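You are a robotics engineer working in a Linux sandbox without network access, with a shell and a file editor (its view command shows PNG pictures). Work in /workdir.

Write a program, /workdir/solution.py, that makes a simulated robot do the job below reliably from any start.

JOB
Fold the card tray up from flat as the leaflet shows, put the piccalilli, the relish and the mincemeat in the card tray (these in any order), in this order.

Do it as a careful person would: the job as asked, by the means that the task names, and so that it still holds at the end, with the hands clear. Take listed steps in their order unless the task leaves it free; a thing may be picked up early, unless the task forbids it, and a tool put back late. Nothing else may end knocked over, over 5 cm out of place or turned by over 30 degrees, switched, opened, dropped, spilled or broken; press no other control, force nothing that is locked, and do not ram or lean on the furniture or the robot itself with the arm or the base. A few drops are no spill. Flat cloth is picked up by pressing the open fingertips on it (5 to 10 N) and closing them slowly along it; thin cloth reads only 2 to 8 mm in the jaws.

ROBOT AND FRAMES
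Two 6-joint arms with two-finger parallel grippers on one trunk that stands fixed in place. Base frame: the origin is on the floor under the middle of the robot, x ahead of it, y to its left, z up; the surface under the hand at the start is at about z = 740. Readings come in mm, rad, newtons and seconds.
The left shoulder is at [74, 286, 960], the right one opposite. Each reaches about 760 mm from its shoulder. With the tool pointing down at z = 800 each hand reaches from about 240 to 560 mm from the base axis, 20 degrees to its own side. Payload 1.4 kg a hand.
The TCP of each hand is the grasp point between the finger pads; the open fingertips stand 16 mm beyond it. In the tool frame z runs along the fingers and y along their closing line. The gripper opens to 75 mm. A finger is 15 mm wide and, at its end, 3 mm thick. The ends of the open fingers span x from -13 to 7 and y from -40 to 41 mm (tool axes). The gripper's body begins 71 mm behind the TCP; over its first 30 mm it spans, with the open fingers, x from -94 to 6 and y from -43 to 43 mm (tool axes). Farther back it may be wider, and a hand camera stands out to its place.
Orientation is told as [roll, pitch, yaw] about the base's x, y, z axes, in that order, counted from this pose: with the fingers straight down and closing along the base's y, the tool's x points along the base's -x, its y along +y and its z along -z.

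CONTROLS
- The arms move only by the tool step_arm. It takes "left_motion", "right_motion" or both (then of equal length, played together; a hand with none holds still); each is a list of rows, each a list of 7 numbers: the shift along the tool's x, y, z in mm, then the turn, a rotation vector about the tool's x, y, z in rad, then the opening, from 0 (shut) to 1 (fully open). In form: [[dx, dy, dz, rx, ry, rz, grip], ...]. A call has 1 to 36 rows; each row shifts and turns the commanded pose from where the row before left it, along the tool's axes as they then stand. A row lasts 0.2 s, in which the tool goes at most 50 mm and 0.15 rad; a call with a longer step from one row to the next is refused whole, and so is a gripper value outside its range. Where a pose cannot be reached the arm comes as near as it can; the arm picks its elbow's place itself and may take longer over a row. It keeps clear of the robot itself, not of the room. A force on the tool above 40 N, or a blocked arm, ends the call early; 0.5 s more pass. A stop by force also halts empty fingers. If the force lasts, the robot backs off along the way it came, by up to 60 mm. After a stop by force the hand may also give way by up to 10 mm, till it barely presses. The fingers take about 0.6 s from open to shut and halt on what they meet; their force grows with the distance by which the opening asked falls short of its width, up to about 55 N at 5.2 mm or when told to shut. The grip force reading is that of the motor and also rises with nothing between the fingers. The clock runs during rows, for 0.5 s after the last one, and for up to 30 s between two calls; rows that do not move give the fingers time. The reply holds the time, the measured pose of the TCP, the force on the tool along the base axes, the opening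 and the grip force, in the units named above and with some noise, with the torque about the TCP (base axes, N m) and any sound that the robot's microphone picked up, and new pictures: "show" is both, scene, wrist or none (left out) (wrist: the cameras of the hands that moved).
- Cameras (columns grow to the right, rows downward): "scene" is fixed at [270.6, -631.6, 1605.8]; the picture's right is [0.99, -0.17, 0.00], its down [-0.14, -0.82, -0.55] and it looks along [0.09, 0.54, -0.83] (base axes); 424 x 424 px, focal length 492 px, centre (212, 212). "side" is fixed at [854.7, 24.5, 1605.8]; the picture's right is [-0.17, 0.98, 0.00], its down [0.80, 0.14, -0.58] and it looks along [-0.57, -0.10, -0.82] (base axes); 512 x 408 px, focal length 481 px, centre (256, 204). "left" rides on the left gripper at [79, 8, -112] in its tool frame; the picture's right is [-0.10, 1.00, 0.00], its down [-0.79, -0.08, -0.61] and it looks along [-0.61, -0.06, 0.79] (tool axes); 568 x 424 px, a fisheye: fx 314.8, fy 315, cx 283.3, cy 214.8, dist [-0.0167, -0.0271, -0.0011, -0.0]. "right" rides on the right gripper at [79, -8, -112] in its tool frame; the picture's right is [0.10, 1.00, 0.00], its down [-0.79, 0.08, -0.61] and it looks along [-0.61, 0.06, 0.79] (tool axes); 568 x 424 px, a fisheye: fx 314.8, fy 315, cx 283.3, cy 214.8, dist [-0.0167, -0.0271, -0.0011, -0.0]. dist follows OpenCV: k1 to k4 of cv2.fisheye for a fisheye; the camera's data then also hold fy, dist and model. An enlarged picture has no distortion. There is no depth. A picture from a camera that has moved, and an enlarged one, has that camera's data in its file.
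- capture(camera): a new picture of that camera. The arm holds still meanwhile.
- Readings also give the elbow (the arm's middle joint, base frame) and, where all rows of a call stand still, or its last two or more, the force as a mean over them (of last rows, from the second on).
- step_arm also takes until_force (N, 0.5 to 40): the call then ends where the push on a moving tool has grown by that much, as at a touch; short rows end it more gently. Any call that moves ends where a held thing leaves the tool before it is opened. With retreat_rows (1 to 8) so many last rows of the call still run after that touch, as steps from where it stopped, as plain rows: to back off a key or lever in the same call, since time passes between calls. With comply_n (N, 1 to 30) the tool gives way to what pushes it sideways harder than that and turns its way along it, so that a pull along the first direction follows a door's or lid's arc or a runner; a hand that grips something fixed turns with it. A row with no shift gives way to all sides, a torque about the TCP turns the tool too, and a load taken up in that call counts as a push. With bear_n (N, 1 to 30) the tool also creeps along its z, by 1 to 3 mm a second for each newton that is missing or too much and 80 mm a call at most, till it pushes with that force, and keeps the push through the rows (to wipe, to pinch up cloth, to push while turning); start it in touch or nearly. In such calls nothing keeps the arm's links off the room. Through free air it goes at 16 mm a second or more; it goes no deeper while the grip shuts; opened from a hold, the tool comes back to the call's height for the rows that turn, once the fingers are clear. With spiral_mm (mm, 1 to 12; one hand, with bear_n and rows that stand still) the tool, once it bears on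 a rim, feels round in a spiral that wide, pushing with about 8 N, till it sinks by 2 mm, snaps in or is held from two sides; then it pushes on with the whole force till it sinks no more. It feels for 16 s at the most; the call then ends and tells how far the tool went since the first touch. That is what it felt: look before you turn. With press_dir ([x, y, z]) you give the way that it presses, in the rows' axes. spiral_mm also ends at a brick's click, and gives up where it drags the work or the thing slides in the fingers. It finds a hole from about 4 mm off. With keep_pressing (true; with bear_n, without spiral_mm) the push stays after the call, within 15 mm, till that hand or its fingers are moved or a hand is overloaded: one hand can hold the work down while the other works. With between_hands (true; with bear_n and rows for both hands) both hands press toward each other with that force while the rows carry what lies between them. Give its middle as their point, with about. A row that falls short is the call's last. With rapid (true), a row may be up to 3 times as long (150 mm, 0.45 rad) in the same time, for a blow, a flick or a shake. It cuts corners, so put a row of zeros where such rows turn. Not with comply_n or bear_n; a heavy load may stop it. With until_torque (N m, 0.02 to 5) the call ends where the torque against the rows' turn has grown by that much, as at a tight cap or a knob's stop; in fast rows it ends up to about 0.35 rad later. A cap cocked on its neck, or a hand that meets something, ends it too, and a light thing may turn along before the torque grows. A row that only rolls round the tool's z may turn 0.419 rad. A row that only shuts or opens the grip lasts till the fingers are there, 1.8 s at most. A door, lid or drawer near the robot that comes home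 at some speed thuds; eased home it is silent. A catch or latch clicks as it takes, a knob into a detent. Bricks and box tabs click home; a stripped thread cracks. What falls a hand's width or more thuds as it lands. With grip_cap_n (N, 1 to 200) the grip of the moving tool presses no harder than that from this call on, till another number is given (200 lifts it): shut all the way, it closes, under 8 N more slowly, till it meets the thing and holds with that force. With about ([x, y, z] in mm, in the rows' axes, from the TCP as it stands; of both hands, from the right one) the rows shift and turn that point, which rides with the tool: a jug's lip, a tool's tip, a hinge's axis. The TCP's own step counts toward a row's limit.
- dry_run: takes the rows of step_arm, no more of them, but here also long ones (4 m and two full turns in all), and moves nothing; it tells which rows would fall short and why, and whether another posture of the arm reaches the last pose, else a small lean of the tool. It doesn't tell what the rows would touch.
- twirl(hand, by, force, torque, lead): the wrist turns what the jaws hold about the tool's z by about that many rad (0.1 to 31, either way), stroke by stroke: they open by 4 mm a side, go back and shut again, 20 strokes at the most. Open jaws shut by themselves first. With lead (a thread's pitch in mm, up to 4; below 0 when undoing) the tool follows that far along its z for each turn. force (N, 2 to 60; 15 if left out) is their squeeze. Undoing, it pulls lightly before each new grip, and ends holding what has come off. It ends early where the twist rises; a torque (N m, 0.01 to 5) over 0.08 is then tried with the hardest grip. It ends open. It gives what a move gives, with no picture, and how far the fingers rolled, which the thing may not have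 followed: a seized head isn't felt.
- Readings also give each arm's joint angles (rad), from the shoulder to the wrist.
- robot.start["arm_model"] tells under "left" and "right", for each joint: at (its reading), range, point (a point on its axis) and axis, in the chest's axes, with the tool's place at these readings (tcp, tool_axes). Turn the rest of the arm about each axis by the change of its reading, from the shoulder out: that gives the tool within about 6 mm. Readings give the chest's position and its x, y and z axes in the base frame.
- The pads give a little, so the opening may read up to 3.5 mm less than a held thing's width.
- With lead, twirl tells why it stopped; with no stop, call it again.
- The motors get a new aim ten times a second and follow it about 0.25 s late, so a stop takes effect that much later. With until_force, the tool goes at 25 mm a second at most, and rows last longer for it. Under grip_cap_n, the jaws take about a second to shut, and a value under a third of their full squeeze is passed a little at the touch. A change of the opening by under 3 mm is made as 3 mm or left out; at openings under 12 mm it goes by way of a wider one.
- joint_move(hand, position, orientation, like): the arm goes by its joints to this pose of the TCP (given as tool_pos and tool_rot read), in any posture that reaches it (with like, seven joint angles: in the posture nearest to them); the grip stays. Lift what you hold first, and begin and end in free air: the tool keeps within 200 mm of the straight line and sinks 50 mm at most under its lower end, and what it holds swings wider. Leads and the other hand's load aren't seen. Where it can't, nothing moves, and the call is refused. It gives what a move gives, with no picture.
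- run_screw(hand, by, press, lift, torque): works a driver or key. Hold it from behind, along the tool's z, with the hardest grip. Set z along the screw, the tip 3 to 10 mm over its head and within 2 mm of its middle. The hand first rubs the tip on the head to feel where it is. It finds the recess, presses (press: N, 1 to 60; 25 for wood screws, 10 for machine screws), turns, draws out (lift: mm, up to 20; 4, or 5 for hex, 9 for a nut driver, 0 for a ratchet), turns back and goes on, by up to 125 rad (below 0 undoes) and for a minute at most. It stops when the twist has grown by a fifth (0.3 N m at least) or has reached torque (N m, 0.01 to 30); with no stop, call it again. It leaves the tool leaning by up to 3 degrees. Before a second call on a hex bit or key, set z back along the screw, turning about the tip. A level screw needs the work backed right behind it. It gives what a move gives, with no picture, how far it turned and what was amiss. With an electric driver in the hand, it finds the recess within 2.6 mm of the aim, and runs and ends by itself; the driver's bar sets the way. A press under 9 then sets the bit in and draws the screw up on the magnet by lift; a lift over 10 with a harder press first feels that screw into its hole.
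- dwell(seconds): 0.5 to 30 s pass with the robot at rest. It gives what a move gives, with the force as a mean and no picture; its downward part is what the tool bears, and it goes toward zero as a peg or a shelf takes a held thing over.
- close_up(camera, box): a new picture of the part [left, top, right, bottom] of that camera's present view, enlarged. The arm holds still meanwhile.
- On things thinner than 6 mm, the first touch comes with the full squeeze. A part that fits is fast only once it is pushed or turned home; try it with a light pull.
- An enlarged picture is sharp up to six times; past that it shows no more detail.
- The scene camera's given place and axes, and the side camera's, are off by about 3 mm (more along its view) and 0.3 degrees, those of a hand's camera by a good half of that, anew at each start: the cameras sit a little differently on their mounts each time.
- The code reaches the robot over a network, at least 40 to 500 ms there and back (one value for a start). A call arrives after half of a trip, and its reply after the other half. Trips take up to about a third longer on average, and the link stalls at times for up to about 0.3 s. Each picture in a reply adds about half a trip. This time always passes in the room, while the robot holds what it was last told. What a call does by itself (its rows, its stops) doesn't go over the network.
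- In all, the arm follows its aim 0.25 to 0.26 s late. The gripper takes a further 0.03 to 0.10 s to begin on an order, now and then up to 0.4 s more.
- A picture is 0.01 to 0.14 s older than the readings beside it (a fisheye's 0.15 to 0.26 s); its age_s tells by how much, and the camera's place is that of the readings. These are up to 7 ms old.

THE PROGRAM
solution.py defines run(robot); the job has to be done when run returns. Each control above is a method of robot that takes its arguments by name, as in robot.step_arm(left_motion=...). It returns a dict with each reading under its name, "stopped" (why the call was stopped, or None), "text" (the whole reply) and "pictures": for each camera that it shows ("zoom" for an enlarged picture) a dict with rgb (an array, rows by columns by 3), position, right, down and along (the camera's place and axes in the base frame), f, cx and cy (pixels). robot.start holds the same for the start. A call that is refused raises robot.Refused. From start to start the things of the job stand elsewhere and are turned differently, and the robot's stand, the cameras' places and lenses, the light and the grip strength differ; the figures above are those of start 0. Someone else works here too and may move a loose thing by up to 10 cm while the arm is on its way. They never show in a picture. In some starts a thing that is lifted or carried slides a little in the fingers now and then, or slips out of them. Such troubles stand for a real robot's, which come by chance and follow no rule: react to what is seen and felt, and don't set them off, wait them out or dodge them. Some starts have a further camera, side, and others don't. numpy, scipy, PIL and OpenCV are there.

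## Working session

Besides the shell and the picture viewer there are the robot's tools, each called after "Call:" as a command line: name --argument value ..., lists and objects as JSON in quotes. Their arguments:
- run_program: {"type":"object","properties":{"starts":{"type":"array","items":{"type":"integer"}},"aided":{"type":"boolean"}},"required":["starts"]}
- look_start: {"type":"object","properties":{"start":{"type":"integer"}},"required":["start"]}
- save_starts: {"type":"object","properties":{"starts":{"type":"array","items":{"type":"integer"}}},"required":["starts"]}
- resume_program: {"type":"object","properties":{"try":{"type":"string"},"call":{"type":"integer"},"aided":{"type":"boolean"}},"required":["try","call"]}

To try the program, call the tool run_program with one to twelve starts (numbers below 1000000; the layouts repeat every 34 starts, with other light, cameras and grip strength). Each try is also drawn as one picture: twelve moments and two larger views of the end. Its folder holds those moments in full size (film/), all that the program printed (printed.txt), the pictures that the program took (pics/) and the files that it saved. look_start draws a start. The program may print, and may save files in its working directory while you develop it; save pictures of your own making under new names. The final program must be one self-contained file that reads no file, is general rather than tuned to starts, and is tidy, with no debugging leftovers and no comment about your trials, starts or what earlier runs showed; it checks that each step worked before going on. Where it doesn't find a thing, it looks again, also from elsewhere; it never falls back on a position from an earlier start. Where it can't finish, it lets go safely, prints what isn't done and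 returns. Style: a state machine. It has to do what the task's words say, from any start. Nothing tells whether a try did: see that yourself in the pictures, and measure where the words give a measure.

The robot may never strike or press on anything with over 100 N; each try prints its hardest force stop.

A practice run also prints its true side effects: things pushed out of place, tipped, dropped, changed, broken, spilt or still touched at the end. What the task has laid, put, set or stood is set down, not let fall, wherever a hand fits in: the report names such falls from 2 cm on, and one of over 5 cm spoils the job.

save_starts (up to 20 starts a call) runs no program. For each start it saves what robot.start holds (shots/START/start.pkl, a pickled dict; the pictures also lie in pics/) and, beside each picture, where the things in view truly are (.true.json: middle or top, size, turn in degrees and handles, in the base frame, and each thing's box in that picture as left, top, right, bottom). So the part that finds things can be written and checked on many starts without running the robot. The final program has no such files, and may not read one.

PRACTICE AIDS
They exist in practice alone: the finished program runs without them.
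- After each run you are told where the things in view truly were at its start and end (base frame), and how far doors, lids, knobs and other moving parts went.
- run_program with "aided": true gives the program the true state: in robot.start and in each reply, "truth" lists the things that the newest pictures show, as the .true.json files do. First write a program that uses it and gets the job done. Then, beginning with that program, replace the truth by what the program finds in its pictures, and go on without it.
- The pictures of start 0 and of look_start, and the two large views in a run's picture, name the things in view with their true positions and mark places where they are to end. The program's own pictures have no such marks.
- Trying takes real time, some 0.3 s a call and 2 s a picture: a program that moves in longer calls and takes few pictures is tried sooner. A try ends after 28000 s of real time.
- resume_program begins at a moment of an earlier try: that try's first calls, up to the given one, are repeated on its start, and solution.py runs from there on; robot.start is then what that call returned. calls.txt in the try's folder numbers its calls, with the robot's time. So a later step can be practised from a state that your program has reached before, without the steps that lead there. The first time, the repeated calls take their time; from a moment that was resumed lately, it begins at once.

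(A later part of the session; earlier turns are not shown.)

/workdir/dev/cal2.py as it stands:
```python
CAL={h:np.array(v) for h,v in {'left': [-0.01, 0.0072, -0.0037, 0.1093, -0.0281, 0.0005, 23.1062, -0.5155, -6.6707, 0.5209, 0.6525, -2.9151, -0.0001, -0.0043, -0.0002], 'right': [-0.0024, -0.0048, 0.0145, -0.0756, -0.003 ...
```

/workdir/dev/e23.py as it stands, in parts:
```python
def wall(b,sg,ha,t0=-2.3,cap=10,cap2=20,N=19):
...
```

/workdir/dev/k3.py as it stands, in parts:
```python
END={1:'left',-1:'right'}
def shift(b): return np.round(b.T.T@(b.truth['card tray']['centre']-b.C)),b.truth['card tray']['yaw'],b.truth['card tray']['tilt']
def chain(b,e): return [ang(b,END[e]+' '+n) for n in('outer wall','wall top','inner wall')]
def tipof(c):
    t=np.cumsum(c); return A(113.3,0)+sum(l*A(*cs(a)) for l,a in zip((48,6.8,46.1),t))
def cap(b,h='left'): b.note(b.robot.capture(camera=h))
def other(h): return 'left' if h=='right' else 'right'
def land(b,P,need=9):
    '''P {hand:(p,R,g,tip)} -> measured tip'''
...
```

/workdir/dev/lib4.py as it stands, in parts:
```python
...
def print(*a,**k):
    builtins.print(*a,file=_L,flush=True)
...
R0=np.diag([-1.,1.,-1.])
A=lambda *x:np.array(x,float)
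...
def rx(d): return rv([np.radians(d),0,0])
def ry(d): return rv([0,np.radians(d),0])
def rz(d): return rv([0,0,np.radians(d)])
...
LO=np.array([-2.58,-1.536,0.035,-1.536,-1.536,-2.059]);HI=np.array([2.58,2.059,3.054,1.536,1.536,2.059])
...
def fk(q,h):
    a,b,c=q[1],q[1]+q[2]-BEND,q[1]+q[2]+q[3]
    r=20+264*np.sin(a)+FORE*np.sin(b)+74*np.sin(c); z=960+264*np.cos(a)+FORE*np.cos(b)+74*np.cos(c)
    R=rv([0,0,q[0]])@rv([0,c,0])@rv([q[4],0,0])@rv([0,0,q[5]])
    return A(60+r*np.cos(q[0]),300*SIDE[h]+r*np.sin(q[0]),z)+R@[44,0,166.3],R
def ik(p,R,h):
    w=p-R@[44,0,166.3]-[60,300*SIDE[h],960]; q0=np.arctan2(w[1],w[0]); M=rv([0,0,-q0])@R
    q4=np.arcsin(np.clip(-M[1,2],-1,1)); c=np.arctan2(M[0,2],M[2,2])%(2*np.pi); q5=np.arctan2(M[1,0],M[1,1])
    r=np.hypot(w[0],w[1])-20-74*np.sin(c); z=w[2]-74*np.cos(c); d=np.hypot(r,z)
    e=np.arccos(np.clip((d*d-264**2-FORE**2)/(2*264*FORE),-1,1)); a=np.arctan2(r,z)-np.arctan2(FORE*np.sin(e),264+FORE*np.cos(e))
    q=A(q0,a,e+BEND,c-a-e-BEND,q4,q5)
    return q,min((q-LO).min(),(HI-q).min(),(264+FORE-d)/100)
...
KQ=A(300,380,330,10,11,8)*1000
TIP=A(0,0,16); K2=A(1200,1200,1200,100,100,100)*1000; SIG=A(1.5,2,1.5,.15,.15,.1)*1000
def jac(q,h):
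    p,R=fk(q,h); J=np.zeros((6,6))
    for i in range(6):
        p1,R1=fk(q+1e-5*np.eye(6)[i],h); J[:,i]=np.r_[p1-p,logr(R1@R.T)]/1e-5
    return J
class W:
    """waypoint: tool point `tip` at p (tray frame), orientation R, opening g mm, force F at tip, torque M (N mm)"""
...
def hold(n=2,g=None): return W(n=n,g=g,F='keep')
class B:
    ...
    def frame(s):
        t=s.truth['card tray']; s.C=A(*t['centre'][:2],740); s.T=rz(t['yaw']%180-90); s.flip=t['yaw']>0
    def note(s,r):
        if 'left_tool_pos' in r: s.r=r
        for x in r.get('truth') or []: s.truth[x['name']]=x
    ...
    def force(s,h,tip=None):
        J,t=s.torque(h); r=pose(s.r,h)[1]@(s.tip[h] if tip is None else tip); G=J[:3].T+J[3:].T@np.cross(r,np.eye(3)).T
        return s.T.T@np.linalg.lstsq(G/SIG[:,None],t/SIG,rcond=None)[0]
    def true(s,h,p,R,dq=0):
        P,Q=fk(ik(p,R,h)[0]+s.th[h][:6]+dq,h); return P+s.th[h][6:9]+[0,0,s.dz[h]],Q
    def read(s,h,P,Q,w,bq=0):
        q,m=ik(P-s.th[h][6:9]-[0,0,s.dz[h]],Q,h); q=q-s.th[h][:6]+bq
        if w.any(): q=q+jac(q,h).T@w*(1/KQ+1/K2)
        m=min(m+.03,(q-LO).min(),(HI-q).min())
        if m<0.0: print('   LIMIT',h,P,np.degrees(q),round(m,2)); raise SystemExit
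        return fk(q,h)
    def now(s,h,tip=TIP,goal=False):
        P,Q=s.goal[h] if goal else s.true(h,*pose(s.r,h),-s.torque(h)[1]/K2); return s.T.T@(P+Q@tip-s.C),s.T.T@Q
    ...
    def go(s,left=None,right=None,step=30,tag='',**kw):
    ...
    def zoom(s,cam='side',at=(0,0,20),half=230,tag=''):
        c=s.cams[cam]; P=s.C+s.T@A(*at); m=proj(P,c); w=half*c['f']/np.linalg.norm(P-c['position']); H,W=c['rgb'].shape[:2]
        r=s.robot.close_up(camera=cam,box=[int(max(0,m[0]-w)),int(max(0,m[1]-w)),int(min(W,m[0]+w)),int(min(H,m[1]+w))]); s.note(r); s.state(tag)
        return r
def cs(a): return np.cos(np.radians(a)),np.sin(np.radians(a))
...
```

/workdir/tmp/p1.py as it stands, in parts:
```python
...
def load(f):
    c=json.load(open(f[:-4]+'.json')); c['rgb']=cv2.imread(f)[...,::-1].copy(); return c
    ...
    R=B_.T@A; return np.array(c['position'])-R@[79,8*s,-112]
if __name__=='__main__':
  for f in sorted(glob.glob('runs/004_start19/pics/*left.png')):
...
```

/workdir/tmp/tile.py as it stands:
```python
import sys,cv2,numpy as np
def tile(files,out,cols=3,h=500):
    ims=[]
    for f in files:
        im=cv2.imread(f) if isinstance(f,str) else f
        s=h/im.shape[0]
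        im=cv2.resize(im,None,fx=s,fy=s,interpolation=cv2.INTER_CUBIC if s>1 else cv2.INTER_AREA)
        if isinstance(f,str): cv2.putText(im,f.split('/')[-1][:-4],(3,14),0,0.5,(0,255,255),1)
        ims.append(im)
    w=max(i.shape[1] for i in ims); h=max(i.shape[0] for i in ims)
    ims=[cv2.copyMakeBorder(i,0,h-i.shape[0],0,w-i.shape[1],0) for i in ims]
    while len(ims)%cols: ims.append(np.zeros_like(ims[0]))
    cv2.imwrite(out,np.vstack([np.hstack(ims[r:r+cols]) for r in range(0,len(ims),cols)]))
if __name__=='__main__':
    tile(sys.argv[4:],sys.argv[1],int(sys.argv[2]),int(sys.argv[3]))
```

```bash
cd /workdir; cat dev/lib4.py; cat dev/cal2.py; cat dev/k3.py; cat dev/e27.py
```

```text
import numpy as np, cv2, pickle, builtins
from scipy.spatial.transform import Rotation as Rot
np.set_printoptions(precision=1,suppress=True,linewidth=170)
_L=open('log.txt','w')
def print(*a,**k):
    builtins.print(*a,file=_L,flush=True)
REC=[]
R0=np.diag([-1.,1.,-1.])
A=lambda *x:np.array(x,float)
def rv(v): return cv2.Rodrigues(np.array(v,float))[0]
def rx(d): return rv([np.radians(d),0,0])
def ry(d): return rv([0,np.radians(d),0])
def rz(d): return rv([0,0,np.radians(d)])
def logr(R): return Rot.from_matrix(R).as_rotvec()
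def pose(r,h): return np.array(r[h+'_tool_pos'],float),Rot.from_euler('xyz',r[h+'_tool_rot']).as_matrix()@R0
SIDE={'left':1,'right':-1}
LO=np.array([-2.58,-1.536,0.035,-1.536,-1.536,-2.059]);HI=np.array([2.58,2.059,3.054,1.536,1.536,2.059])
FORE=np.hypot(60,245);BEND=np.arctan2(60,245)
def fk(q,h):
    a,b,c=q[1],q[1]+q[2]-BEND,q[1]+q[2]+q[3]
    r=20+264*np.sin(a)+FORE*np.sin(b)+74*np.sin(c); z=960+264*np.cos(a)+FORE*np.cos(b)+74*np.cos(c)
    R=rv([0,0,q[0]])@rv([0,c,0])@rv([q[4],0,0])@rv([0,0,q[5]])
    return A(60+r*np.cos(q[0]),300*SIDE[h]+r*np.sin(q[0]),z)+R@[44,0,166.3],R
def ik(p,R,h):
    w=p-R@[44,0,166.3]-[60,300*SIDE[h],960]; q0=np.arctan2(w[1],w[0]); M=rv([0,0,-q0])@R
    q4=np.arcsin(np.clip(-M[1,2],-1,1)); c=np.arctan2(M[0,2],M[2,2])%(2*np.pi); q5=np.arctan2(M[1,0],M[1,1])
    r=np.hypot(w[0],w[1])-20-74*np.sin(c); z=w[2]-74*np.cos(c); d=np.hypot(r,z)
    e=np.arccos(np.clip((d*d-264**2-FORE**2)/(2*264*FORE),-1,1)); a=np.arctan2(r,z)-np.arctan2(FORE*np.sin(e),264+FORE*np.cos(e))
    q=A(q0,a,e+BEND,c-a-e-BEND,q4,q5)
    return q,min((q-LO).min(),(HI-q).min(),(264+FORE-d)/100)
def proj(P,c):
    q=(np.asarray(P,float)-np.array(c['position']))@np.array([c['right'],c['down'],c['along']]).T
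    if c.get('model')=='fisheye':
        r=np.hypot(q[...,0],q[...,1])+1e-9; t=np.arctan2(r,q[...,2]); k=c['dist']
        d=t*(1+k[0]*t**2+k[1]*t**4+k[2]*t**6+k[3]*t**8)/r
        return np.stack([c['cx']+c['f']*q[...,0]*d,c['cy']+c['fy']*q[...,1]*d],-1)
    return np.stack([c['cx']+c['f']*q[...,0]/q[...,2],c['cy']+c['f']*q[...,1]/q[...,2]],-1)
def mount(h):
    s=SIDE[h]
    return A(79,8*s,-112),Rot.from_matrix([[-0.0975*s,-0.7867,-0.6096],[0.9952,-0.077*s,-0.0597*s],[0,-0.6125,0.7904]]).as_matrix()

KQ=A(300,380,330,10,11,8)*1000
TIP=A(0,0,16); K2=A(1200,1200,1200,100,100,100)*1000; SIG=A(1.5,2,1.5,.15,.15,.1)*1000
def jac(q,h):
    p,R=fk(q,h); J=np.zeros((6,6))
    for i in range(6):
        p1,R1=fk(q+1e-5*np.eye(6)[i],h); J[:,i]=np.r_[p1-p,logr(R1@R.T)]/1e-5
    return J
class W:
    """waypoint: tool point `tip` at p (tray frame), orientation R, opening g mm, force F at tip, torque M (N mm)"""
    def __init__(s,p=None,R=None,g=None,n=1,tip=None,F=None,M=None): s.p,s.R,s.g,s.n,s.tip,s.F,s.M=p,R,g,n,tip,F,M
def hold(n=2,g=None): return W(n=n,g=g,F='keep')
class B:
    def __init__(s,robot,cal=None,dz=(0,0)):
        s.robot=robot; s.r=robot.start; res=s.r.get('t',1)>0
        if res: s.r=robot.dwell(seconds=.5)
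        s.cmd={h:pose(s.r,h) for h in SIDE}; s.dz=dict(zip(SIDE,dz))
        s.g={h:min(75,s.r[h+'_width']) for h in SIDE}; s.truth={}; s.th=cal or {h:np.zeros(15) for h in SIDE}
        s.note(s.r); s.C=A(0,0,740); s.T=np.eye(3); s.cams=dict(robot.start.get('pictures') or {})
        s.goal={h:s.true(h,*s.cmd[h]) for h in SIDE}; s.load={h:np.zeros(6) for h in SIDE}; s.tip={h:TIP for h in SIDE}; s.bq={h:np.zeros(6) for h in SIDE}; s.bn={h:np.zeros(6) for h in SIDE}
        if res:
            for c in('scene','side'): r=robot.capture(camera=c); s.note(r); s.cams.update(r['pictures'])
    def frame(s):
        t=s.truth['card tray']; s.C=A(*t['centre'][:2],740); s.T=rz(t['yaw']%180-90); s.flip=t['yaw']>0
    def note(s,r):
        if 'left_tool_pos' in r: s.r=r
        for x in r.get('truth') or []: s.truth[x['name']]=x
    def torque(s,h):
        q=ik(*pose(s.r,h),h)[0]; J=jac(q,h); return J,-J.T@np.r_[s.r[h+'_wrist_force'],1000*A(*s.r[h+'_wrist_torque'])]
    def force(s,h,tip=None):
        J,t=s.torque(h); r=pose(s.r,h)[1]@(s.tip[h] if tip is None else tip); G=J[:3].T+J[3:].T@np.cross(r,np.eye(3)).T
        return s.T.T@np.linalg.lstsq(G/SIG[:,None],t/SIG,rcond=None)[0]
    def true(s,h,p,R,dq=0):
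        P,Q=fk(ik(p,R,h)[0]+s.th[h][:6]+dq,h); return P+s.th[h][6:9]+[0,0,s.dz[h]],Q
    def read(s,h,P,Q,w,bq=0):
        q,m=ik(P-s.th[h][6:9]-[0,0,s.dz[h]],Q,h); q=q-s.th[h][:6]+bq
        if w.any(): q=q+jac(q,h).T@w*(1/KQ+1/K2)
        m=min(m+.03,(q-LO).min(),(HI-q).min())
        if m<0.0: print('   LIMIT',h,P,np.degrees(q),round(m,2)); raise SystemExit
        return fk(q,h)
    def now(s,h,tip=TIP,goal=False):
        P,Q=s.goal[h] if goal else s.true(h,*pose(s.r,h),-s.torque(h)[1]/K2); return s.T.T@(P+Q@tip-s.C),s.T.T@Q
    def rows(s,h,ways,step):
        p,R=s.cmd[h]; g=s.g[h]; out=[]; P,Q=s.goal[h]; w0=s.load[h]; b0=s.bq[h]
        for w in ways:
            keep=isinstance(w.F,str)
            tip=s.tip[h] if keep else TIP if w.tip is None else A(*w.tip); G=g if w.g is None else w.g; s.tip[h]=tip
            t0=P+Q@tip; t1=t0 if w.p is None else s.C+s.T@A(*w.p); Q1=Q if w.R is None else s.T@w.R; a=logr(Q.T@Q1)
            if keep: w1=w0
            else:
                F=np.zeros(3) if w.F is None else s.T@A(*w.F); w1=np.r_[F,np.cross(Q1@tip,F)+(0 if w.M is None else s.T@A(*w.M))]
            b1=s.bn[h] if w1.any() else np.zeros(6); e=s.read(h,t1-Q1@tip,Q1,w1,b1)
            n=int(max(w.n,np.ceil(np.linalg.norm(e[0]-p)/step),np.ceil(np.linalg.norm(t1-t0)/step),np.ceil(np.linalg.norm(logr(R.T@e[1]))/.11)))
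            for k in range(1,n+1):
                Qk=Q@rv(a*k/n); Pk=t0+(t1-t0)*k/n-Qk@tip; wk=w0+(w1-w0)*k/n; p1,R1=s.read(h,Pk,Qk,wk,b0+(b1-b0)*k/n)
                out.append(([float(x) for x in(*(R.T@(p1-p)),*logr(R.T@R1),np.clip((g+(G-g)*k/n)/75,0,1))],(p1,R1),(Pk,Qk),wk)); p,R=p1,R1
            P,Q,g,w0,b0=Pk,Qk,G,w1,b1; s.bq[h]=b1; s.bn[h]=b1
        return out
    def go(s,left=None,right=None,step=30,tag='',**kw):
        rows={h:s.rows(h,w,step) for h,w in(('left',left),('right',right)) if w}
        n=max(map(len,rows.values()))
        for h,v in rows.items(): v+=[([0,0,0,0,0,0,v[-1][0][6]],*v[-1][1:])]*(n-len(v))
        for i in range(0,n,36):
            r=s.robot.step_arm(**{h+'_motion':[x[0] for x in v[i:i+36]] for h,v in rows.items()},**kw); s.note(r)
            short='out of reach' in r['text']
            if r['stopped'] or short: break
        for h,v in rows.items():
            _,s.cmd[h],s.goal[h],s.load[h]=v[-1]; s.g[h]=v[-1][0][6]*75
            p,R=s.now(h,s.tip[h]); c,Q=s.now(h,s.tip[h],True)
            if tag or r['stopped']: print(tag,h[0],'p',p,'e',p-c,'ea',np.degrees(logr(R@Q.T)),'F',s.force(h),'w',r[h+'_width'],'gf',r[h+'_grip_force'],(r['stopped'] or '')[:60])
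        for h in SIDE:
            if r['stopped'] or (short and h in rows): s.cmd[h]=pose(r,h); s.goal[h]=s.true(h,*s.cmd[h]); s.load[h]=np.zeros(6); s.bq[h]=s.bn[h]=np.zeros(6)
        x=[l[:150] for l in r['text'].split('\n') if not l.startswith(('stops so','t:','left_','right_','chest','left joints','right joints','stopped'))]
        if x: print('  TEXT',x)
        if short: raise SystemExit
        return r
    def fix(s,h,gain=.8):
        P,Q=s.goal[h]; qg=ik(P-s.th[h][6:9]-[0,0,s.dz[h]],Q,h)[0]-s.th[h][:6]; e=qg-ik(*pose(s.r,h),h)[0]+s.torque(h)[1]/K2
        e[:3]=0; e=np.sign(e)*np.maximum(abs(e)-.005,0); s.bn[h]=np.clip(s.bq[h]+gain*e,-.25,.25)
    def touch(s,P,z=3):
        '''P: {hand:(X,Y,R)}'''
        s.go(**{h:[W((X,Y,z+50),R,0),W((X,Y,z+10),n=2),W((X,Y,z),n=5,F=(0,0,-20)),hold()] for h,(X,Y,R) in P.items()})
        for h in P:
            F=s.r[h+'_wrist_force'][2]; zz=s.now(h)[0][2]; d=z-zz; s.dz[h]+=d; print('touch',h,'z',round(zz,1),'F',F,'dz',round(s.dz[h],1))
            s.goal[h]=(s.goal[h][0]+[0,0,d],s.goal[h][1])
    def state(s,tag=''):
        t=s.truth['card tray']; f={'f':'b','b':'f','l':'r','r':'l'} if s.flip else {}
        print('  ==',tag,' '.join(''.join(f.get(w[0],w[0]) for w in n.split()[2:])+'='+str(round(x['now'])) for n,x in sorted(s.truth.items()) if 'now' in x and abs(x['now'])>.5),np.round(s.T.T@(t['centre']-s.C)),t['yaw'],t['tilt'])
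    def see(s,cam,tag=''):
        r=s.robot.capture(camera=cam); s.note(r); s.state(tag); return r
    def zoom(s,cam='side',at=(0,0,20),half=230,tag=''):
        c=s.cams[cam]; P=s.C+s.T@A(*at); m=proj(P,c); w=half*c['f']/np.linalg.norm(P-c['position']); H,W=c['rgb'].shape[:2]
        r=s.robot.close_up(camera=cam,box=[int(max(0,m[0]-w)),int(max(0,m[1]-w)),int(min(W,m[0]+w)),int(min(H,m[1]+w))]); s.note(r); s.state(tag)
        return r
def cs(a): return np.cos(np.radians(a)),np.sin(np.radians(a))
def ang(b,n):
    if b.flip: n=' '.join({'front':'back','back':'front','left':'right','right':'left'}.get(w,w) for w in n.split())
    return b.truth['card tray '+n]['now']

def drag(b,x,y,yaw=90,half=95):
    for it in range(3):
        b.frame(); D=b.T.T@(A(x,y,740)-b.C); dy=yaw-90-np.degrees(logr(b.T)[2])
        if np.linalg.norm(D)<9 and abs(dy)<3: break
        p0={h:A(-25,half*s,3) for h,s in SIDE.items()}; p1={h:D+rz(dy)@p0[h] for h in SIDE}; R=b.T.T@R0
        if it==0: b.touch({h:(*p0[h][:2],R) for h in SIDE})
        else: b.go(**{h:[W(p0[h]+[0,0,50],R,0),W(p0[h]+[0,0,7],n=2),W(p0[h],n=3,F=(0,0,-10))] for h in SIDE})
        u={h:(p1[h]-p0[h])/np.linalg.norm(p1[h]-p0[h]) for h in SIDE}
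        at=lambda h,n:W(p1[h],rz(dy)@R,n=n,F=4.5*u[h]+[0,0,-10])
        b.go(**{h:[W(p0[h],n=3,F=4*u[h]+[0,0,-10]),at(h,10),hold()] for h in SIDE},tag='dr')
        for h in SIDE: b.fix(h,1)
        b.go(**{h:[at(h,4),hold()] for h in SIDE},tag='dr')
        b.go(**{h:[W(n=3),W(p1[h]+[0,0,70],n=3)] for h in SIDE})
        b.see('right','dragged')
    b.frame()
NAME={1:'back wall',-1:'front wall'}
def Mw(a,a0=0,k=11): return k*max(0,min(a-a0,a-.65*max(0,a-15.5)))
CAL={h:np.array(v) for h,v in {'left': [-0.01, 0.0072, -0.0037, 0.1093, -0.0281, 0.0005, 23.1062, -0.5155, -6.6707, 0.5209, 0.6525, -2.9151, -0.0001, -0.0043, -0.0002], 'right': [-0.0024, -0.0048, 0.0145, -0.0756, -0.0034, 0.0028, -14.6687, -0.3514, -2.1094, 0.9548, -0.7604, -5.3515, -0.0013, -0.0019, 0.0002]}.items()}
END={1:'left',-1:'right'}
def shift(b): return np.round(b.T.T@(b.truth['card tray']['centre']-b.C)),b.truth['card tray']['yaw'],b.truth['card tray']['tilt']
def chain(b,e): return [ang(b,END[e]+' '+n) for n in('outer wall','wall top','inner wall')]
def tipof(c):
    t=np.cumsum(c); return A(113.3,0)+sum(l*A(*cs(a)) for l,a in zip((48,6.8,46.1),t))
def cap(b,h='left'): b.note(b.robot.capture(camera=h))
def other(h): return 'left' if h=='right' else 'right'
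def land(b,P,need=9):
    '''P {hand:(p,R,g,tip)} -> measured tip'''
    d={h:9 for h in P}; w=lambda h,dz,n:W(A(*P[h][0])+[0,0,dz],P[h][1],P[h][2],n,P[h][3])
    b.go(**{h:[w(h,60,1),w(h,10,2),w(h,-d[h],4),hold()] for h in P})
    for i in range(4):
        T=[h for h in P if -b.force(h)[2]<need]
        if not T: break
        for h in T: d[h]+=3
        b.go(**{h:[w(h,-d[h],2),hold(1)] for h in T})
    o={h:b.now(h,b.tip[h])[0] for h in P}; print('land',*[(h[0],o[h],d[h],round(b.force(h)[2])) for h in P]); return o
def raise_end(b,e,H=10,zs=(6,13,21,29,37,44)):
    b.frame(); h=END[e]; o=other(h); w=42; tip=A(1,e*w/2,16)
    def wk(u,z,ph,F=None,n=3): return W((0,e*u,z),rx(e*ph)@R0,w,n,tip,None if F is None else (0,e*F[0],F[1]))
    def ho(z,F=None,n=3): return W((*p[:2],z),R0,0,n,None,F)
    L=land(b,{h:((0,e*221,0),rx(-6*e)@R0,w,tip),o:((0,-e*30,3),R0,0,TIP)}); p,q=L[o],L[h]; z0=q[2]
    b.go(**{h:[wk(e*q[1],z0,-6,(0,-6),2),wk(214,z0,-6,(-H,-6),5),hold()],o:[ho(p[2],(0,0,-20),2),ho(p[2],(0,e*H*.4,-20),5),hold()]},tag='push')
    du=e*b.now(h,tip)[0][1]-214.2; c=[0,0,0]
    if du<-8: raise SystemExit
    for z in zs:
        th=np.degrees(np.arcsin(min(.95,z/62))); u=tipof([th*.15,th*.43,th*.42])[0]+du
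        b.go(**{h:[wk(u,z0+z,min(th-7,25),(-H,2-H*np.tan(np.radians(th))*.8)),hold(1)]}); cap(b,h); c1=chain(b,e)
        print('z',z,c1,tipof(c1),b.now(h,tip)[0],b.force(h),*shift(b))
        if sum(c1)<=sum(c): break
        c=c1
    b.go(**{h:[wk(u+4,z0+z*.7,0,(-H*.6,0),4),wk(215,z0+z*.5,-6,None,4),wk(235,z0+z*.5,-6),wk(235,80,0)],o:[hold(8),ho(p[2],None,2),ho(70)]}); cap(b,h); print('rel',chain(b,e),tipof(chain(b,e)))
def run(robot):
    b=B(robot,CAL,(3.1,3.4)); b.frame()
    raise_end(b,-1,10); raise_end(b,1,13); b.zoom()
```

```bash
cd /workdir
python3 - <<'E'
import json
d=json.load(open('shots/2/pics/000_scene.true.json')) if __import__('os').path.exists('shots/2/pics/000_scene.true.json') else None
import glob
print(glob.glob('shots/2/pics/*'))
if d:
    t=d if isinstance(d,list) else d.get('things',d)
    for x in t:
        if x['name'] in('card tray','card tray front wall','card tray left inner wall') or 'leaf' in x['name']: print(x)
E
cat dev/k2.py | head -40; cat tmp/show.sh; cat tmp/r3.py | head -30
```

```text
['shots/2/pics/000_scene.png', 'shots/2/pics/000_left.json', 'shots/2/pics/000_left.png', 'shots/2/pics/000_side.true.json', 'shots/2/pics/000_scene.json', 'shots/2/pics/000_scene.true.json', 'shots/2/pics/000_right.true.json', 'shots/2/pics/000_right.png', 'shots/2/pics/000_left.true.json', 'shots/2/pics/000_side.json', 'shots/2/pics/000_right.json', 'shots/2/pics/000_side.png']
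{'name': 'card tray', 'centre': [433.0, -54.0, 741.0], 'size': [226.0, 113.0, 3.0], 'yaw': 94.0, 'tilt': 0, 'foot_top_z': [740.0, 743.0], 'box': [209, 211, 262, 266]}
{'name': 'card tray left inner wall', 'centre': [446.0, -245.0, 741.0], 'handles': [[447.0, -261.0, 741.0]], 'moves': 'turns', 'axis': [-1.0, -0.07, 0.0], 'pivot': [445.0, -222.0, 741.0], 'now': -0.0, 'shut_open': [90.0, 0.0], 'box': [224, 277, 269, 297]}
{'name': 'card tray front wall', 'centre': [514.0, -49.0, 741.0], 'moves': 'turns', 'axis': [0.07, -1.0, 0.0], 'pivot': [490.0, -50.0, 741.0], 'now': -0.0, 'shut_open': [90.0, 0.0], 'box': [246, 210, 279, 262]}
EE=lambda a:48.5*A(*cs(a))+3*A(cs(a)[1],-cs(a)[0])
def shift(b): return np.round(b.T.T@(b.truth['card tray']['centre']-b.C))[:2],b.truth['card tray']['yaw'],b.truth['card tray']['tilt']
class Jaw:
    def __init__(k,b,sg,h,Y=100,lean=13):
        k.b,k.sg,k.h,k.s=b,sg,h,SIDE[h]; k.Y=Y*k.s; k.R=rx(-lean*k.s)@rz(-90*k.s)@R0; k.x=k.z=k.ph=0; k.o=-1; k.g=75
    def w(k): return min(75,k.b.r[k.h+'_width'])
    def tip(k,o,w): return A(7,o*k.sg*k.s*w/2,16)
    def at(k,x=None,z=None,ph=None,g=None,F=(0,0),M=0,n=3,w=None,o=None,dY=0):
        for nm,v in(('x',x),('z',z),('ph',ph),('g',g),('o',o)):
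            if v is not None: setattr(k,nm,v)
        return W((k.sg*k.x,k.Y+dY*k.s,k.z),ry(-k.sg*k.ph)@k.R,k.g,n,k.tip(k.o,k.w() if w is None else w),(k.sg*F[0],0,F[1]),(0,-k.sg*M,0))
    def meas(k,o=None):
        p,R=k.b.now(k.h,k.tip(o or k.o,k.w())); y=R[:,1]*k.sg*k.s
        return k.sg*p[0],p[2],np.degrees(np.arctan2(y[2],k.sg*y[0])),p[1]
    def rebase(k): m=k.meas(); k.x=m[0]; k.Y=m[3]
    def go(k,*ws,**kw): return k.b.go(**{k.h:list(ws)},**kw)
    def txt(k):
        F=k.b.force(k.h); return '%s x%.1f z%.1f ph%.1f w%.1f g%.0f F%.0f,%.0f'%(k.h[0],*k.meas()[:3],k.w(),k.b.r[k.h+'_grip_force'],k.sg*F[0],F[2])
def both(b,*a,**kw): return b.go(**{k.h:ws for k,ws in a},**kw)
def stat(b,sg,t,*J):
    b.note(b.robot.capture(camera='left')); a=ang(b,NAME[sg]); print(t,'a',a,'|',' | '.join(k.txt() for k in J),*shift(b)); return a
#!/bin/bash
# usage: show.sh [npics] [cols] [h]
d=$(ls -d /workdir/runs/* | tail -1); cd /workdir; echo $d
grep -v "^ [lr] p" $d/log.txt | cut -c1-170 | tail -${4:-70}; tail -5 $d/printed.txt
python3 tmp/tile.py tmp/a.png ${2:-4} ${3:-360} $(ls $d/pics/*.png | grep -v '/000_' | tail -${1:-12})
import os; os.chdir('/workdir/tmp')
exec(open('../dev/lib4.py').read().replace("_L=open('log.txt','w')","import sys;_L=sys.stdout"))
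def mg(h,C,T,p,R):
    P=C+T@A(*p); Q=T@R; q,m=ik(P-Q@TIP,Q,h)
    pts=A([0,0,16],[-95,43,-71],[-95,-43,-71],[100,30,-125],[100,-30,-125],[-44,45,-166],[-44,-45,-166],[-44,45,-240],[-44,-45,-240],[-20,60,-60],[-20,-60,-60])
    w=P+(pts-TIP)@Q.T; lo=w[w[:,2]<875]
    return round(np.degrees(m)),int(lo[:,0].min()) if len(lo) else 999
for xc,yc,yaw in((370,-30,90),(370,-30,80),(370,-60,80),(370,-30,72),(410,-30,80),(410,-30,72)):
    C=A(xc,yc,740);T=rz(yaw-90); RB=rz(90)@R0
    o=[]
    Bp=A(0,180,12); BR=rx(-48)@R0
    o+=['B',mg('left',C,T,Bp,BR)]
    for rho,piv in((35,A(56,0,0)),(-45,A(-56,0,0))):
        o+=[mg('left',C,T,piv+ry(rho)@(Bp-piv)+[0,0,15],ry(rho)@BR)]
    o+=['A']
    o+=[mg('right',C,T,(-45,-30,85),ry(-45)@rx(10)@RB)]
    o+=[mg('right',C,T,(35,-30,100),ry(20)@rx(15)@RB)]
    o+=[mg('right',C,T,(-48,-30,8),ry(t)@rx(25)@RB)[0] for t in(45,52,60)]
    o+=[mg('right',C,T,(48,-30,8),ry(-50)@rx(0)@RB)]
    print(xc,yc,yaw,*o)
```

```bash
cd /workdir; cat > dev/k4.py <<'E'
def lean(e,th,lam=0): return rx(e*(th-90))@ry(lam)@R0
def hpose(e,th,lam=0,ov=27,c=(0,.5,.5),g=0,n=3,F=None,M=None,out=0):
    """pinch of the inner wall at total angle th"""
    t=np.cumsum(c)*th; p=A(113.3,1.5)+48*A(*cs(t[0]))+6.8*A(*cs(t[1]))+(46.1-ov+out)*A(*cs(th))
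    return W(A(-(ov-out)*np.tan(np.radians(lam))*.5,e*p[0],p[1]),lean(e,th,lam),g,n,None,F,M)
def raise_end(b,e,H=11,top=125):
    b.frame(); h=END[e]; o=other(h); w=42; tip=A(1,e*w/2,16)
    def wk(u,z,ph,F=None,n=3): return W((0,e*u,z),rx(e*ph)@R0,w,n,tip,None if F is None else (0,e*F[0],F[1]))
    def ho(z,F=None,n=3): return W((*p[:2],z),R0,0,n,None,F)
    L=land(b,{h:((0,e*221,0),rx(-6*e)@R0,w,tip),o:((0,-e*85,3),R0,0,TIP)}); p,q=L[o],L[h]; z0=q[2]
    b.go(**{h:[wk(e*q[1],z0,-6,(0,-6),2),wk(214,z0,-6,(-H,-6),5),hold()],o:[ho(p[2],(0,0,-20),2),ho(p[2],(0,e*H*.5,-20),5),hold()]},tag='push')
    du=e*b.now(h,tip)[0][1]-214.2
    if du<-12: raise SystemExit
    for z in (6,13,21,29,37,44):
        th=np.degrees(np.arcsin(min(.95,z/55))); u=tipof([0,th*.45,th*.55])[0]+du
        b.go(**{h:[wk(u,z0+z,min(th-7,20),(-H,2-H*np.tan(np.radians(min(th,35)))*.8)),hold(1)]})
    cap(b,h); c1=chain(b,e); print('z',z,c1,tipof(c1),b.now(h,tip)[0],b.force(h),*shift(b))
    b.go(**{h:[wk(180+du,z0+44,8,(-8,-4)),wk(172+du,z0+36,0,(-8,-5)),wk(170+du,z0+26,0,(-8,-5)),hold(1)]}); cap(b,h); c1=chain(b,e); print('low',c1,tipof(c1),b.now(h,tip)[0],b.force(h),*shift(b))
    def hp(*a,**k): w=hpose(e,*a,**k); w.p[1]+=e*du; return w
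    b.go(**{h:[hp(90,n=6,F=(0,0,-6),M=(e*260,0,0)),hold(3)],o:[ho(p[2],(0,0,-12),6)]},tag='pinch'); cap(b,h); print('pinch',chain(b,e),*shift(b))
    b.go(**{o:[ho(p[2],None,2),ho(60),W((0,-e*200,150))]})
    b.go(**{h:[hp(top,n=6,F=(0,0,-10),M=(e*400,0,0)),hold(2)]},tag='over'); cap(b,h); print('over',chain(b,e),*shift(b))
    b.go(**{h:[hp(62,n=8),hold(1),hp(62,g=40),hold(2),hp(62,g=40,out=60)]}); cap(b,h); print('rel',chain(b,e),*shift(b))
E
cat > dev/e28.py <<'E'
def run(robot):
    b=B(robot,CAL,(3.1,3.4)); b.frame()
    raise_end(b,1); b.zoom()
E
cat > tmp/mk.sh <<'E'
#!/bin/bash
cd /workdir; cat dev/lib4.py dev/cal2.py dev/k3.py dev/k4.py "$@" > solution.py; python3 -m py_compile solution.py
E
cat > tmp/log.sh <<'E'
#!/bin/bash
cd /workdir; d=$(ls -d runs/*|tail -1); echo $d; cut -c1-190 $d/log.txt|tail -${1:-60}; grep -A12 Traceback $d/printed.txt|tail -6; tail -1 $d/calls.txt|cut -c1-60
E
chmod +x tmp/*.sh; tmp/mk.sh dev/e28.py
```

```text
(no output)
```

Call:
resume_program --try "032_start2" --call 5 --aided true

```text
start 2: the program ran to its end; ended at 52 s after 23 calls; force stops 0; side effects: none; picture: runs/047_start2/film.png
truly, at the start (base frame, mm): card tray middle [433.0, -54.0, 741.0], turned 94.0 degrees; piccalilli middle [446.0, 307.0, 775.0], turned -116.0 degrees; card tray inside top [429.0, -54.0, 743.0], turned 94.0 degrees; relish middle [494.0, -391.0, 775.0], turned -99.0 degrees; mincemeat middle [315.0, -364.0, 775.0], turned -59.0 degrees; card tray right back ear middle [345.0, 75.0, 741.0], turned to -0.0 degrees (shut 90.0, open 0.0); card tray back wall middle [353.0, -60.0, 741.0], turned to -0.0 degrees (shut 90.0, open 0.0); card tray right outer wall middle [424.0, 83.0, 741.0], turned to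 0.0 degrees (shut 90.0, open 0.0); card tray right wall top middle [422.0, 110.0, 741.0], turned to -0.0 degrees (shut 90.0, open 0.0); card tray right inner wall middle [420.0, 137.0, 741.0], turned to -0.0 degrees (shut 90.0, open 0.0); card tray left back ear middle [363.0, -194.0, 741.0], turned to 0.0 degrees (shut 90.0, open 0.0); card tray left inner wall middle [446.0, -245.0, 741.0], turned to -0.0 degrees (shut 90.0, open 0.0); card tray right front ear middle [503.0, 85.0, 741.0], turned to 0.0 degrees (shut 90.0, open 0.0); card tray left wall top middle [445.0, -219.0, 741.0], turned to -0.0 degrees (shut 90.0, open 0.0); card tray left outer wall middle [443.0, -191.0, 741.0], turned to 0.0 degrees (shut 90.0, open 0.0); card tray front wall middle [514.0, -49.0, 741.0], turned to -0.0 degrees (shut 90.0, open 0.0)
truly, at the end (base frame, mm): card tray middle [371.0, -22.0, 742.0], turned 92.0 degrees; piccalilli middle [446.0, 307.0, 775.0], turned -116.0 degrees; card tray inside top [367.0, -22.0, 743.0], turned 92.0 degrees; relish middle [494.0, -391.0, 775.0], turned -99.0 degrees; mincemeat middle [315.0, -364.0, 775.0], turned -59.0 degrees; card tray right inner wall middle [366.0, 158.0, 762.0], turned to 59.5 degrees (shut 90.0, open 0.0); card tray right wall top middle [367.0, 143.0, 742.0], turned to -1.4 degrees (shut 90.0, open 0.0); card tray right outer wall middle [368.0, 115.0, 742.0], turned to -0.1 degrees (shut 90.0, open 0.0); card tray right front ear middle [447.0, 114.0, 742.0], turned to 0.1 degrees (shut 90.0, open 0.0); card tray right back ear middle [288.0, 110.0, 742.0], turned to 0.1 degrees (shut 90.0, open 0.0); card tray left inner wall middle [377.0, -214.0, 742.0], turned to -0.0 degrees (shut 90.0, open 0.0);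 card tray left wall top middle [376.0, -187.0, 742.0], turned to -0.0 degrees (shut 90.0, open 0.0); card tray left outer wall middle [375.0, -160.0, 742.0], turned to 0.0 degrees (shut 90.0, open 0.0); card tray left back ear middle [296.0, -159.0, 742.0], turned to 0.0 degrees (shut 90.0, open 0.0); card tray left front ear middle [454.0, -154.0, 742.0], turned to 0.0 degrees (shut 90.0, open 0.0); card tray front wall middle [452.0, -20.0, 742.0], turned to 0.1 degrees (shut 90.0, open 0.0)
truly, parts that move: card tray right back ear turns from 90 (shut) to 0 (open) degrees: -0 at the start, -0 to 0.1 on the way, 0.1 at the end; card tray back wall turns from 90 (shut) to 0 (open) degrees: -0 at the start, -0 to 0.2 on the way, 0.2 at the end; card tray right outer wall turns from 90 (shut) to 0 (open) degrees: 0 at the start, -0.1 to 3 on the way, -0.1 at the end; card tray right wall top turns from 90 (shut) to 0 (open) degrees: -0 at the start, -1.4 to 14.2 on the way, -1.4 at the end; card tray right inner wall turns from 90 (shut) to 0 (open) degrees: -0 at the start, -0 to 139.2 on the way, 59.5 at the end; card tray left back ear turns from 90 (shut) to 0 (open) degrees: 0 at the start, 0 to 0 on the way, 0 at the end; card tray left inner wall turns from 90 (shut) to 0 (open) degrees: -0 at the start, -0 to -0 on the way, -0 at the end; card tray right front ear turns from 90 (shut) to 0 (open) degrees: 0 at the start, 0 to 0.1 on the way, 0.1 at the end
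```

```bash
/workdir/tmp/log.sh
```

```text
runs/047_start2
land ('l', array([ -1.3, 220.6,  -0.5]), 9, -17) ('r', array([ -4.3, -84.7,   3.1]), 12, -15)
push l p [  0.6 214.   -0.1] e [ 0.6 -0.   0.4] ea [ 0.1 -0.2  0.1] F [ -1.5 -14.4  -4.7] w 43.2 gf 6.4 
push r p [ -6.  -84.5   3.6] e [-1.7  0.2  0.5] ea [-0.1  0.6 -0. ] F [  4.5   7.8 -18.9] w 0.0 gf 38.6 
z 44 [-0.1, 3.6, 60.6] [188.2  41.8] [  1.5 187.8  43. ] [  1.4 -10.   -9.2] [ 1. -3.  1.] 91.0 0
low [-0.0, 7.7, 139.2] [129.4  26.1] [  8.1 129.6  26.9] [ 1.1  0.2 -4.2] [ 2. -3.  1.] 91.0 0
pinch l p [  4.9 165.6  36.7] e [ 4.9 -0.3 11.3] ea [ 0.2 -1.2 -0.1] F [ -0.   -0.9 -28.1] w 2.0 gf 53.1 
pinch r p [  0.4 -82.7   2.8] e [ 4.6  2.  -0.4] ea [ 0.1 -1.1  0.1] F [-0.1  0.2 -9.7] w 0.0 gf 38.3 
pinch [0.0, -1.3, 91.4] [ 2. -3.  1.] 91.0 0
over l p [  3.3 155.4  33.2] e [ 3.3  2.1 10. ] ea [ 1.3 -1.2 -1.3] F [  0.5   2.4 -21.6] w 2.0 gf 53.5 
over [-0.0, -0.5, 126.8] [0. 7. 2.] 91.0 0
rel [-0.1, -1.4, 59.5] [  1. -16.   2.] 92.0 0
  ==  liw=60 lwt=-1 [  1. -16.   2.] 92.0 0
28 51.8 s close_up
```

```bash
cd /workdir; cat > dev/e29.py <<'E'
def run(robot):
    b=B(robot,CAL,(3.1,3.4)); b.frame(); e=1; h='left'; o='right'
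    L=land(b,{o:((0,-85,3),R0,0,TIP)}); p=L[o]
    b.go(right=[W(p,n=2,F=(0,2,-15))])
    P=lambda u,z,n=3,F=None:W((0,u,z),R0,0,n,None,F)
    def trial(tag,ways,wait=0):
        b.go(left=[P(215,80),P(215,32)]+ways+[hold(2)])
        if wait: b.note(robot.dwell(seconds=wait))
        cap(b,h); c=chain(b,e); F=b.force(h); u=b.now(h)[0][1]
        b.go(left=[P(u+8,45,4),P(u+25,70,3),P(u+25,90),hold(3)]); cap(b,h); print(tag,c,F,'->',chain(b,e),*shift(b))
    trial('a',[P(160,32,6,(0,-3,0))])
    trial('b',[P(160,32,6,(0,-3,0)),P(140,26,4,(0,-2,-3))])
    trial('c',[P(160,32,6,(0,-3,0)),P(140,26,4,(0,-2,-3)),P(134,14,4,(0,0,-5))])
    trial('d',[P(160,32,6,(0,-3,0)),P(140,26,4,(0,-2,-3)),P(134,5,4,(0,0,-10))])
    trial('e',[P(160,32,6,(0,-3,0)),P(140,26,4,(0,-2,-3)),P(134,5,4,(0,0,-15))],10)
    b.note(robot.dwell(seconds=20)); cap(b,h); print('later',chain(b,e)); b.zoom()
E
tmp/mk.sh dev/e29.py
```

```text
(no output)
```

Call:
resume_program --try "047_start2" --call 28 --aided true

```text
start 2: the program ran to its end; ended at 139 s after 29 calls; force stops 0; side effects: fete tray is still touched; picture: runs/048_start2/film.png
truly, at the start (base frame, mm): card tray middle [433.0, -54.0, 741.0], turned 94.0 degrees; piccalilli middle [446.0, 307.0, 775.0], turned -116.0 degrees; card tray inside top [429.0, -54.0, 743.0], turned 94.0 degrees; relish middle [494.0, -391.0, 775.0], turned -99.0 degrees; mincemeat middle [315.0, -364.0, 775.0], turned -59.0 degrees; card tray right back ear middle [345.0, 75.0, 741.0], turned to -0.0 degrees (shut 90.0, open 0.0); card tray back wall middle [353.0, -60.0, 741.0], turned to -0.0 degrees (shut 90.0, open 0.0); card tray right outer wall middle [424.0, 83.0, 741.0], turned to 0.0 degrees (shut 90.0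, open 0.0); card tray right wall top middle [422.0, 110.0, 741.0], turned to -0.0 degrees (shut 90.0, open 0.0); card tray right inner wall middle [420.0, 137.0, 741.0], turned to -0.0 degrees (shut 90.0, open 0.0); card tray left back ear middle [363.0, -194.0, 741.0], turned to 0.0 degrees (shut 90.0, open 0.0); card tray left inner wall middle [446.0, -245.0, 741.0], turned to -0.0 degrees (shut 90.0, open 0.0); card tray right front ear middle [503.0, 85.0, 741.0], turned to 0.0 degrees (shut 90.0, open 0.0); card tray left wall top middle [445.0, -219.0, 741.0], turned to -0.0 degrees (shut 90.0, open 0.0); card tray left outer wall middle [443.0, -191.0, 741.0], turned to 0.0 degrees (shut 90.0, open 0.0); card tray front wall middle [514.0, -49.0, 741.0], turned to -0.0 degrees (shut 90.0, open 0.0)
truly, at the end (base frame, mm): card tray middle [372.0, -22.0, 741.0], turned 92.0 degrees; piccalilli middle [446.0, 307.0, 775.0], turned -116.0 degrees; card tray inside top [368.0, -22.0, 743.0], turned 92.0 degrees; relish middle [494.0, -391.0, 775.0], turned -99.0 degrees; mincemeat middle [315.0, -364.0, 775.0], turned -59.0 degrees; card tray left outer wall middle [376.0, -159.0, 742.0], turned to 0.0 degrees (shut 90.0, open 0.0); card tray left wall top middle [376.0, -187.0, 742.0], turned to -0.0 degrees (shut 90.0, open 0.0); card tray right inner wall middle [367.0, 140.0, 766.0], turned to 92.3 degrees (shut 90.0, open 0.0); card tray left front ear middle [455.0, -154.0, 742.0], turned to 0.0 degrees (shut 90.0, open 0.0); card tray left back ear middle [296.0, -158.0, 742.0], turned to 0.0 degrees (shut 90.0, open 0.0); card tray right wall top middle [367.0, 143.0, 743.0], turned to 12.2 degrees (shut 90.0, open 0.0); card tray left inner wall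 middle [377.0, -213.0, 742.0], turned to -0.0 degrees (shut 90.0, open 0.0); card tray right outer wall middle [368.0, 116.0, 742.0], turned to 0.5 degrees (shut 90.0, open 0.0); card tray front wall middle [452.0, -19.0, 742.0], turned to 0.0 degrees (shut 90.0, open 0.0); card tray back wall middle [291.0, -24.0, 742.0], turned to 0.1 degrees (shut 90.0, open 0.0); card tray right back ear middle [289.0, 110.0, 742.0], turned to 0.1 degrees (shut 90.0, open 0.0)
truly, parts that move: card tray right back ear turns from 90 (shut) to 0 (open) degrees: -0 at the start, -0 to 0.1 on the way, 0.1 at the end; card tray back wall turns from 90 (shut) to 0 (open) degrees: -0 at the start, -0 to 0.2 on the way, 0.1 at the end; card tray right outer wall turns from 90 (shut) to 0 (open) degrees: 0 at the start, -0.1 to 3.2 on the way, 0.5 at the end; card tray right wall top turns from 90 (shut) to 0 (open) degrees: -0 at the start, -1.4 to 25.7 on the way, 12.2 at the end; card tray right inner wall turns from 90 (shut) to 0 (open) degrees: -0 at the start, -0 to 154.9 on the way, 92.3 at the end; card tray left back ear turns from 90 (shut) to 0 (open) degrees: 0 at the start, 0 to 0 on the way, 0 at the end; card tray left inner wall turns from 90 (shut) to 0 (open) degrees: -0 at the start, -0 to -0 on the way, -0 at the end; card tray right front ear turns from 90 (shut) to 0 (open) degrees: 0 at the start, 0 to 0.1 on the way, 0.1 at the end
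```

```bash
/workdir/tmp/log.sh
```

```text
runs/048_start2
land ('r', array([  1.8, -85. ,   2.9]), 9, -12)
a [3.2, 5.3, 116.2] [ 3.7 -4.1 -1.1] -> [0.8, 1.1, 74.8] [0. 0. 1.] 92.0 0
b [2.9, 7.2, 138.7] [ 2.8 -3.8 -1.7] -> [1.0, 1.0, 78.1] [0. 0. 1.] 92.0 0
c [-0.0, 7.2, 154.9] [ 3.2 -2.4 -3.5] -> [0.4, 1.2, 86.8] [0. 0. 1.] 92.0 0
d [-0.0, 25.7, 154.3] [ -1.4   0.5 -10.1] -> [0.8, 10.2, 90.0] [0. 0. 1.] 92.0 0
e [-0.0, 25.7, 154.2] [  1.   -0.8 -14.7] -> [0.5, 12.2, 92.3] [ 1. -0.  1.] 92.0 0
later [0.5, 12.2, 92.3]
  ==  liw=92 lwt=12 [ 1. -0.  1.] 92.0 0
57 138.4 s close_up
```

```bash
cd /workdir
cat > tmp/r4.py <<'E'
import os; os.chdir('/workdir/tmp')
exec(open('../dev/lib4.py').read().replace("_L=open('log.txt','w')","import sys;_L=sys.stdout"))
def mg(h,C,T,p,R,tip=TIP,F=(0,0,0)):
    P=C+T@A(*p); Q=T@R; q,m=ik(P-Q@tip,Q,h); F=T@A(*F); q=q+jac(q,h).T@np.r_[F,np.cross(Q@tip,F)]*(1/KQ+1/K2); m=min(m+.5,(q-LO).min(),(HI-q).min())
    P,Q=fk(q,h)
    pts=A([0,0,16],[-95,43,-71],[-95,-43,-71],[100,30,-125],[100,-30,-125],[-44,40,-166],[-44,-40,-166],[-44,40,-130],[-44,-40,-130],[-44,45,-240],[-44,-45,-240])
    w=P+pts@Q.T; lo=w[w[:,2]<870]
    return '%4d/%3d'%(round(np.degrees(m)),int(lo[:,0].min()) if len(lo) else 999)
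RB=rz(90)@R0; LB=rz(-90)@R0
if __name__=='__main__':
  for xc,yc,yaw in((340,-30,90),(370,-30,90),(410,-30,90),(370,-100,90),(410,-100,90),(370,-30,80),(410,-30,80),(370,-80,80),(410,-80,80)):
    C=A(xc,yc,740);T=rz(yaw-90); t=A(1,-21,16)
    print(xc,yc,yaw,'hold',mg('left',C,T,(-85,0,3),ry(-15)@LB,F=(3,0,-20)),'push',mg('right',C,T,(105,0,0),ry(6)@RB,t,(-10,0,-6)),
     'top',mg('right',C,T,(10,0,125),ry(15)@RB),'lay',mg('right',C,T,(56,0,20),RB),'ovb',mg('right',C,T,(39,0,12),ry(-62)@RB),
     'fp',mg('right',C,T,(-35,0,15),ry(-40)@RB),'fo',mg('right',C,T,(-42,0,16),ry(49)@RB),mg('right',C,T,(-42,0,16),ry(49)@rx(20)@RB))
E
python3 tmp/r4.py
```

```text
340 -30 90 hold   61/177 push   12/355 top    4/350 lay   36/353 ovb   36/131 fp   51/157 fo  -26/295    5/298
370 -30 90 hold   60/207 push    2/384 top   -4/380 lay   31/383 ovb   39/161 fp   53/187 fo  -27/306   -6/328
410 -30 90 hold   57/247 push   -9/405 top  -17/407 lay   22/423 ovb   42/201 fp   55/227 fo  -28/318  -22/349
370 -100 90 hold   47/208 push   15/382 top    7/379 lay   40/383 ovb   33/161 fp   37/187 fo  -18/328   -1/327
410 -100 90 hold   44/247 push    2/421 top   -3/420 lay   33/423 ovb   34/201 fp   42/227 fo  -30/345  -19/368
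370 -30 80 hold   65/199 push    8/389 top   -1/379 lay   31/399 ovb   32/172 fp   50/197 fo  -24/313    8/328
410 -30 80 hold   63/238 push   -7/414 top  -16/409 lay   22/439 ovb   35/212 fp   51/237 fo  -25/324  -16/367
370 -80 80 hold   57/200 push   16/386 top    6/379 lay   38/399 ovb   35/172 fp   51/197 fo  -16/328    9/328
410 -80 80 hold   55/239 push    1/425 top   -4/419 lay   30/439 ovb   38/212 fp   53/237 fo  -27/343   -6/368
```

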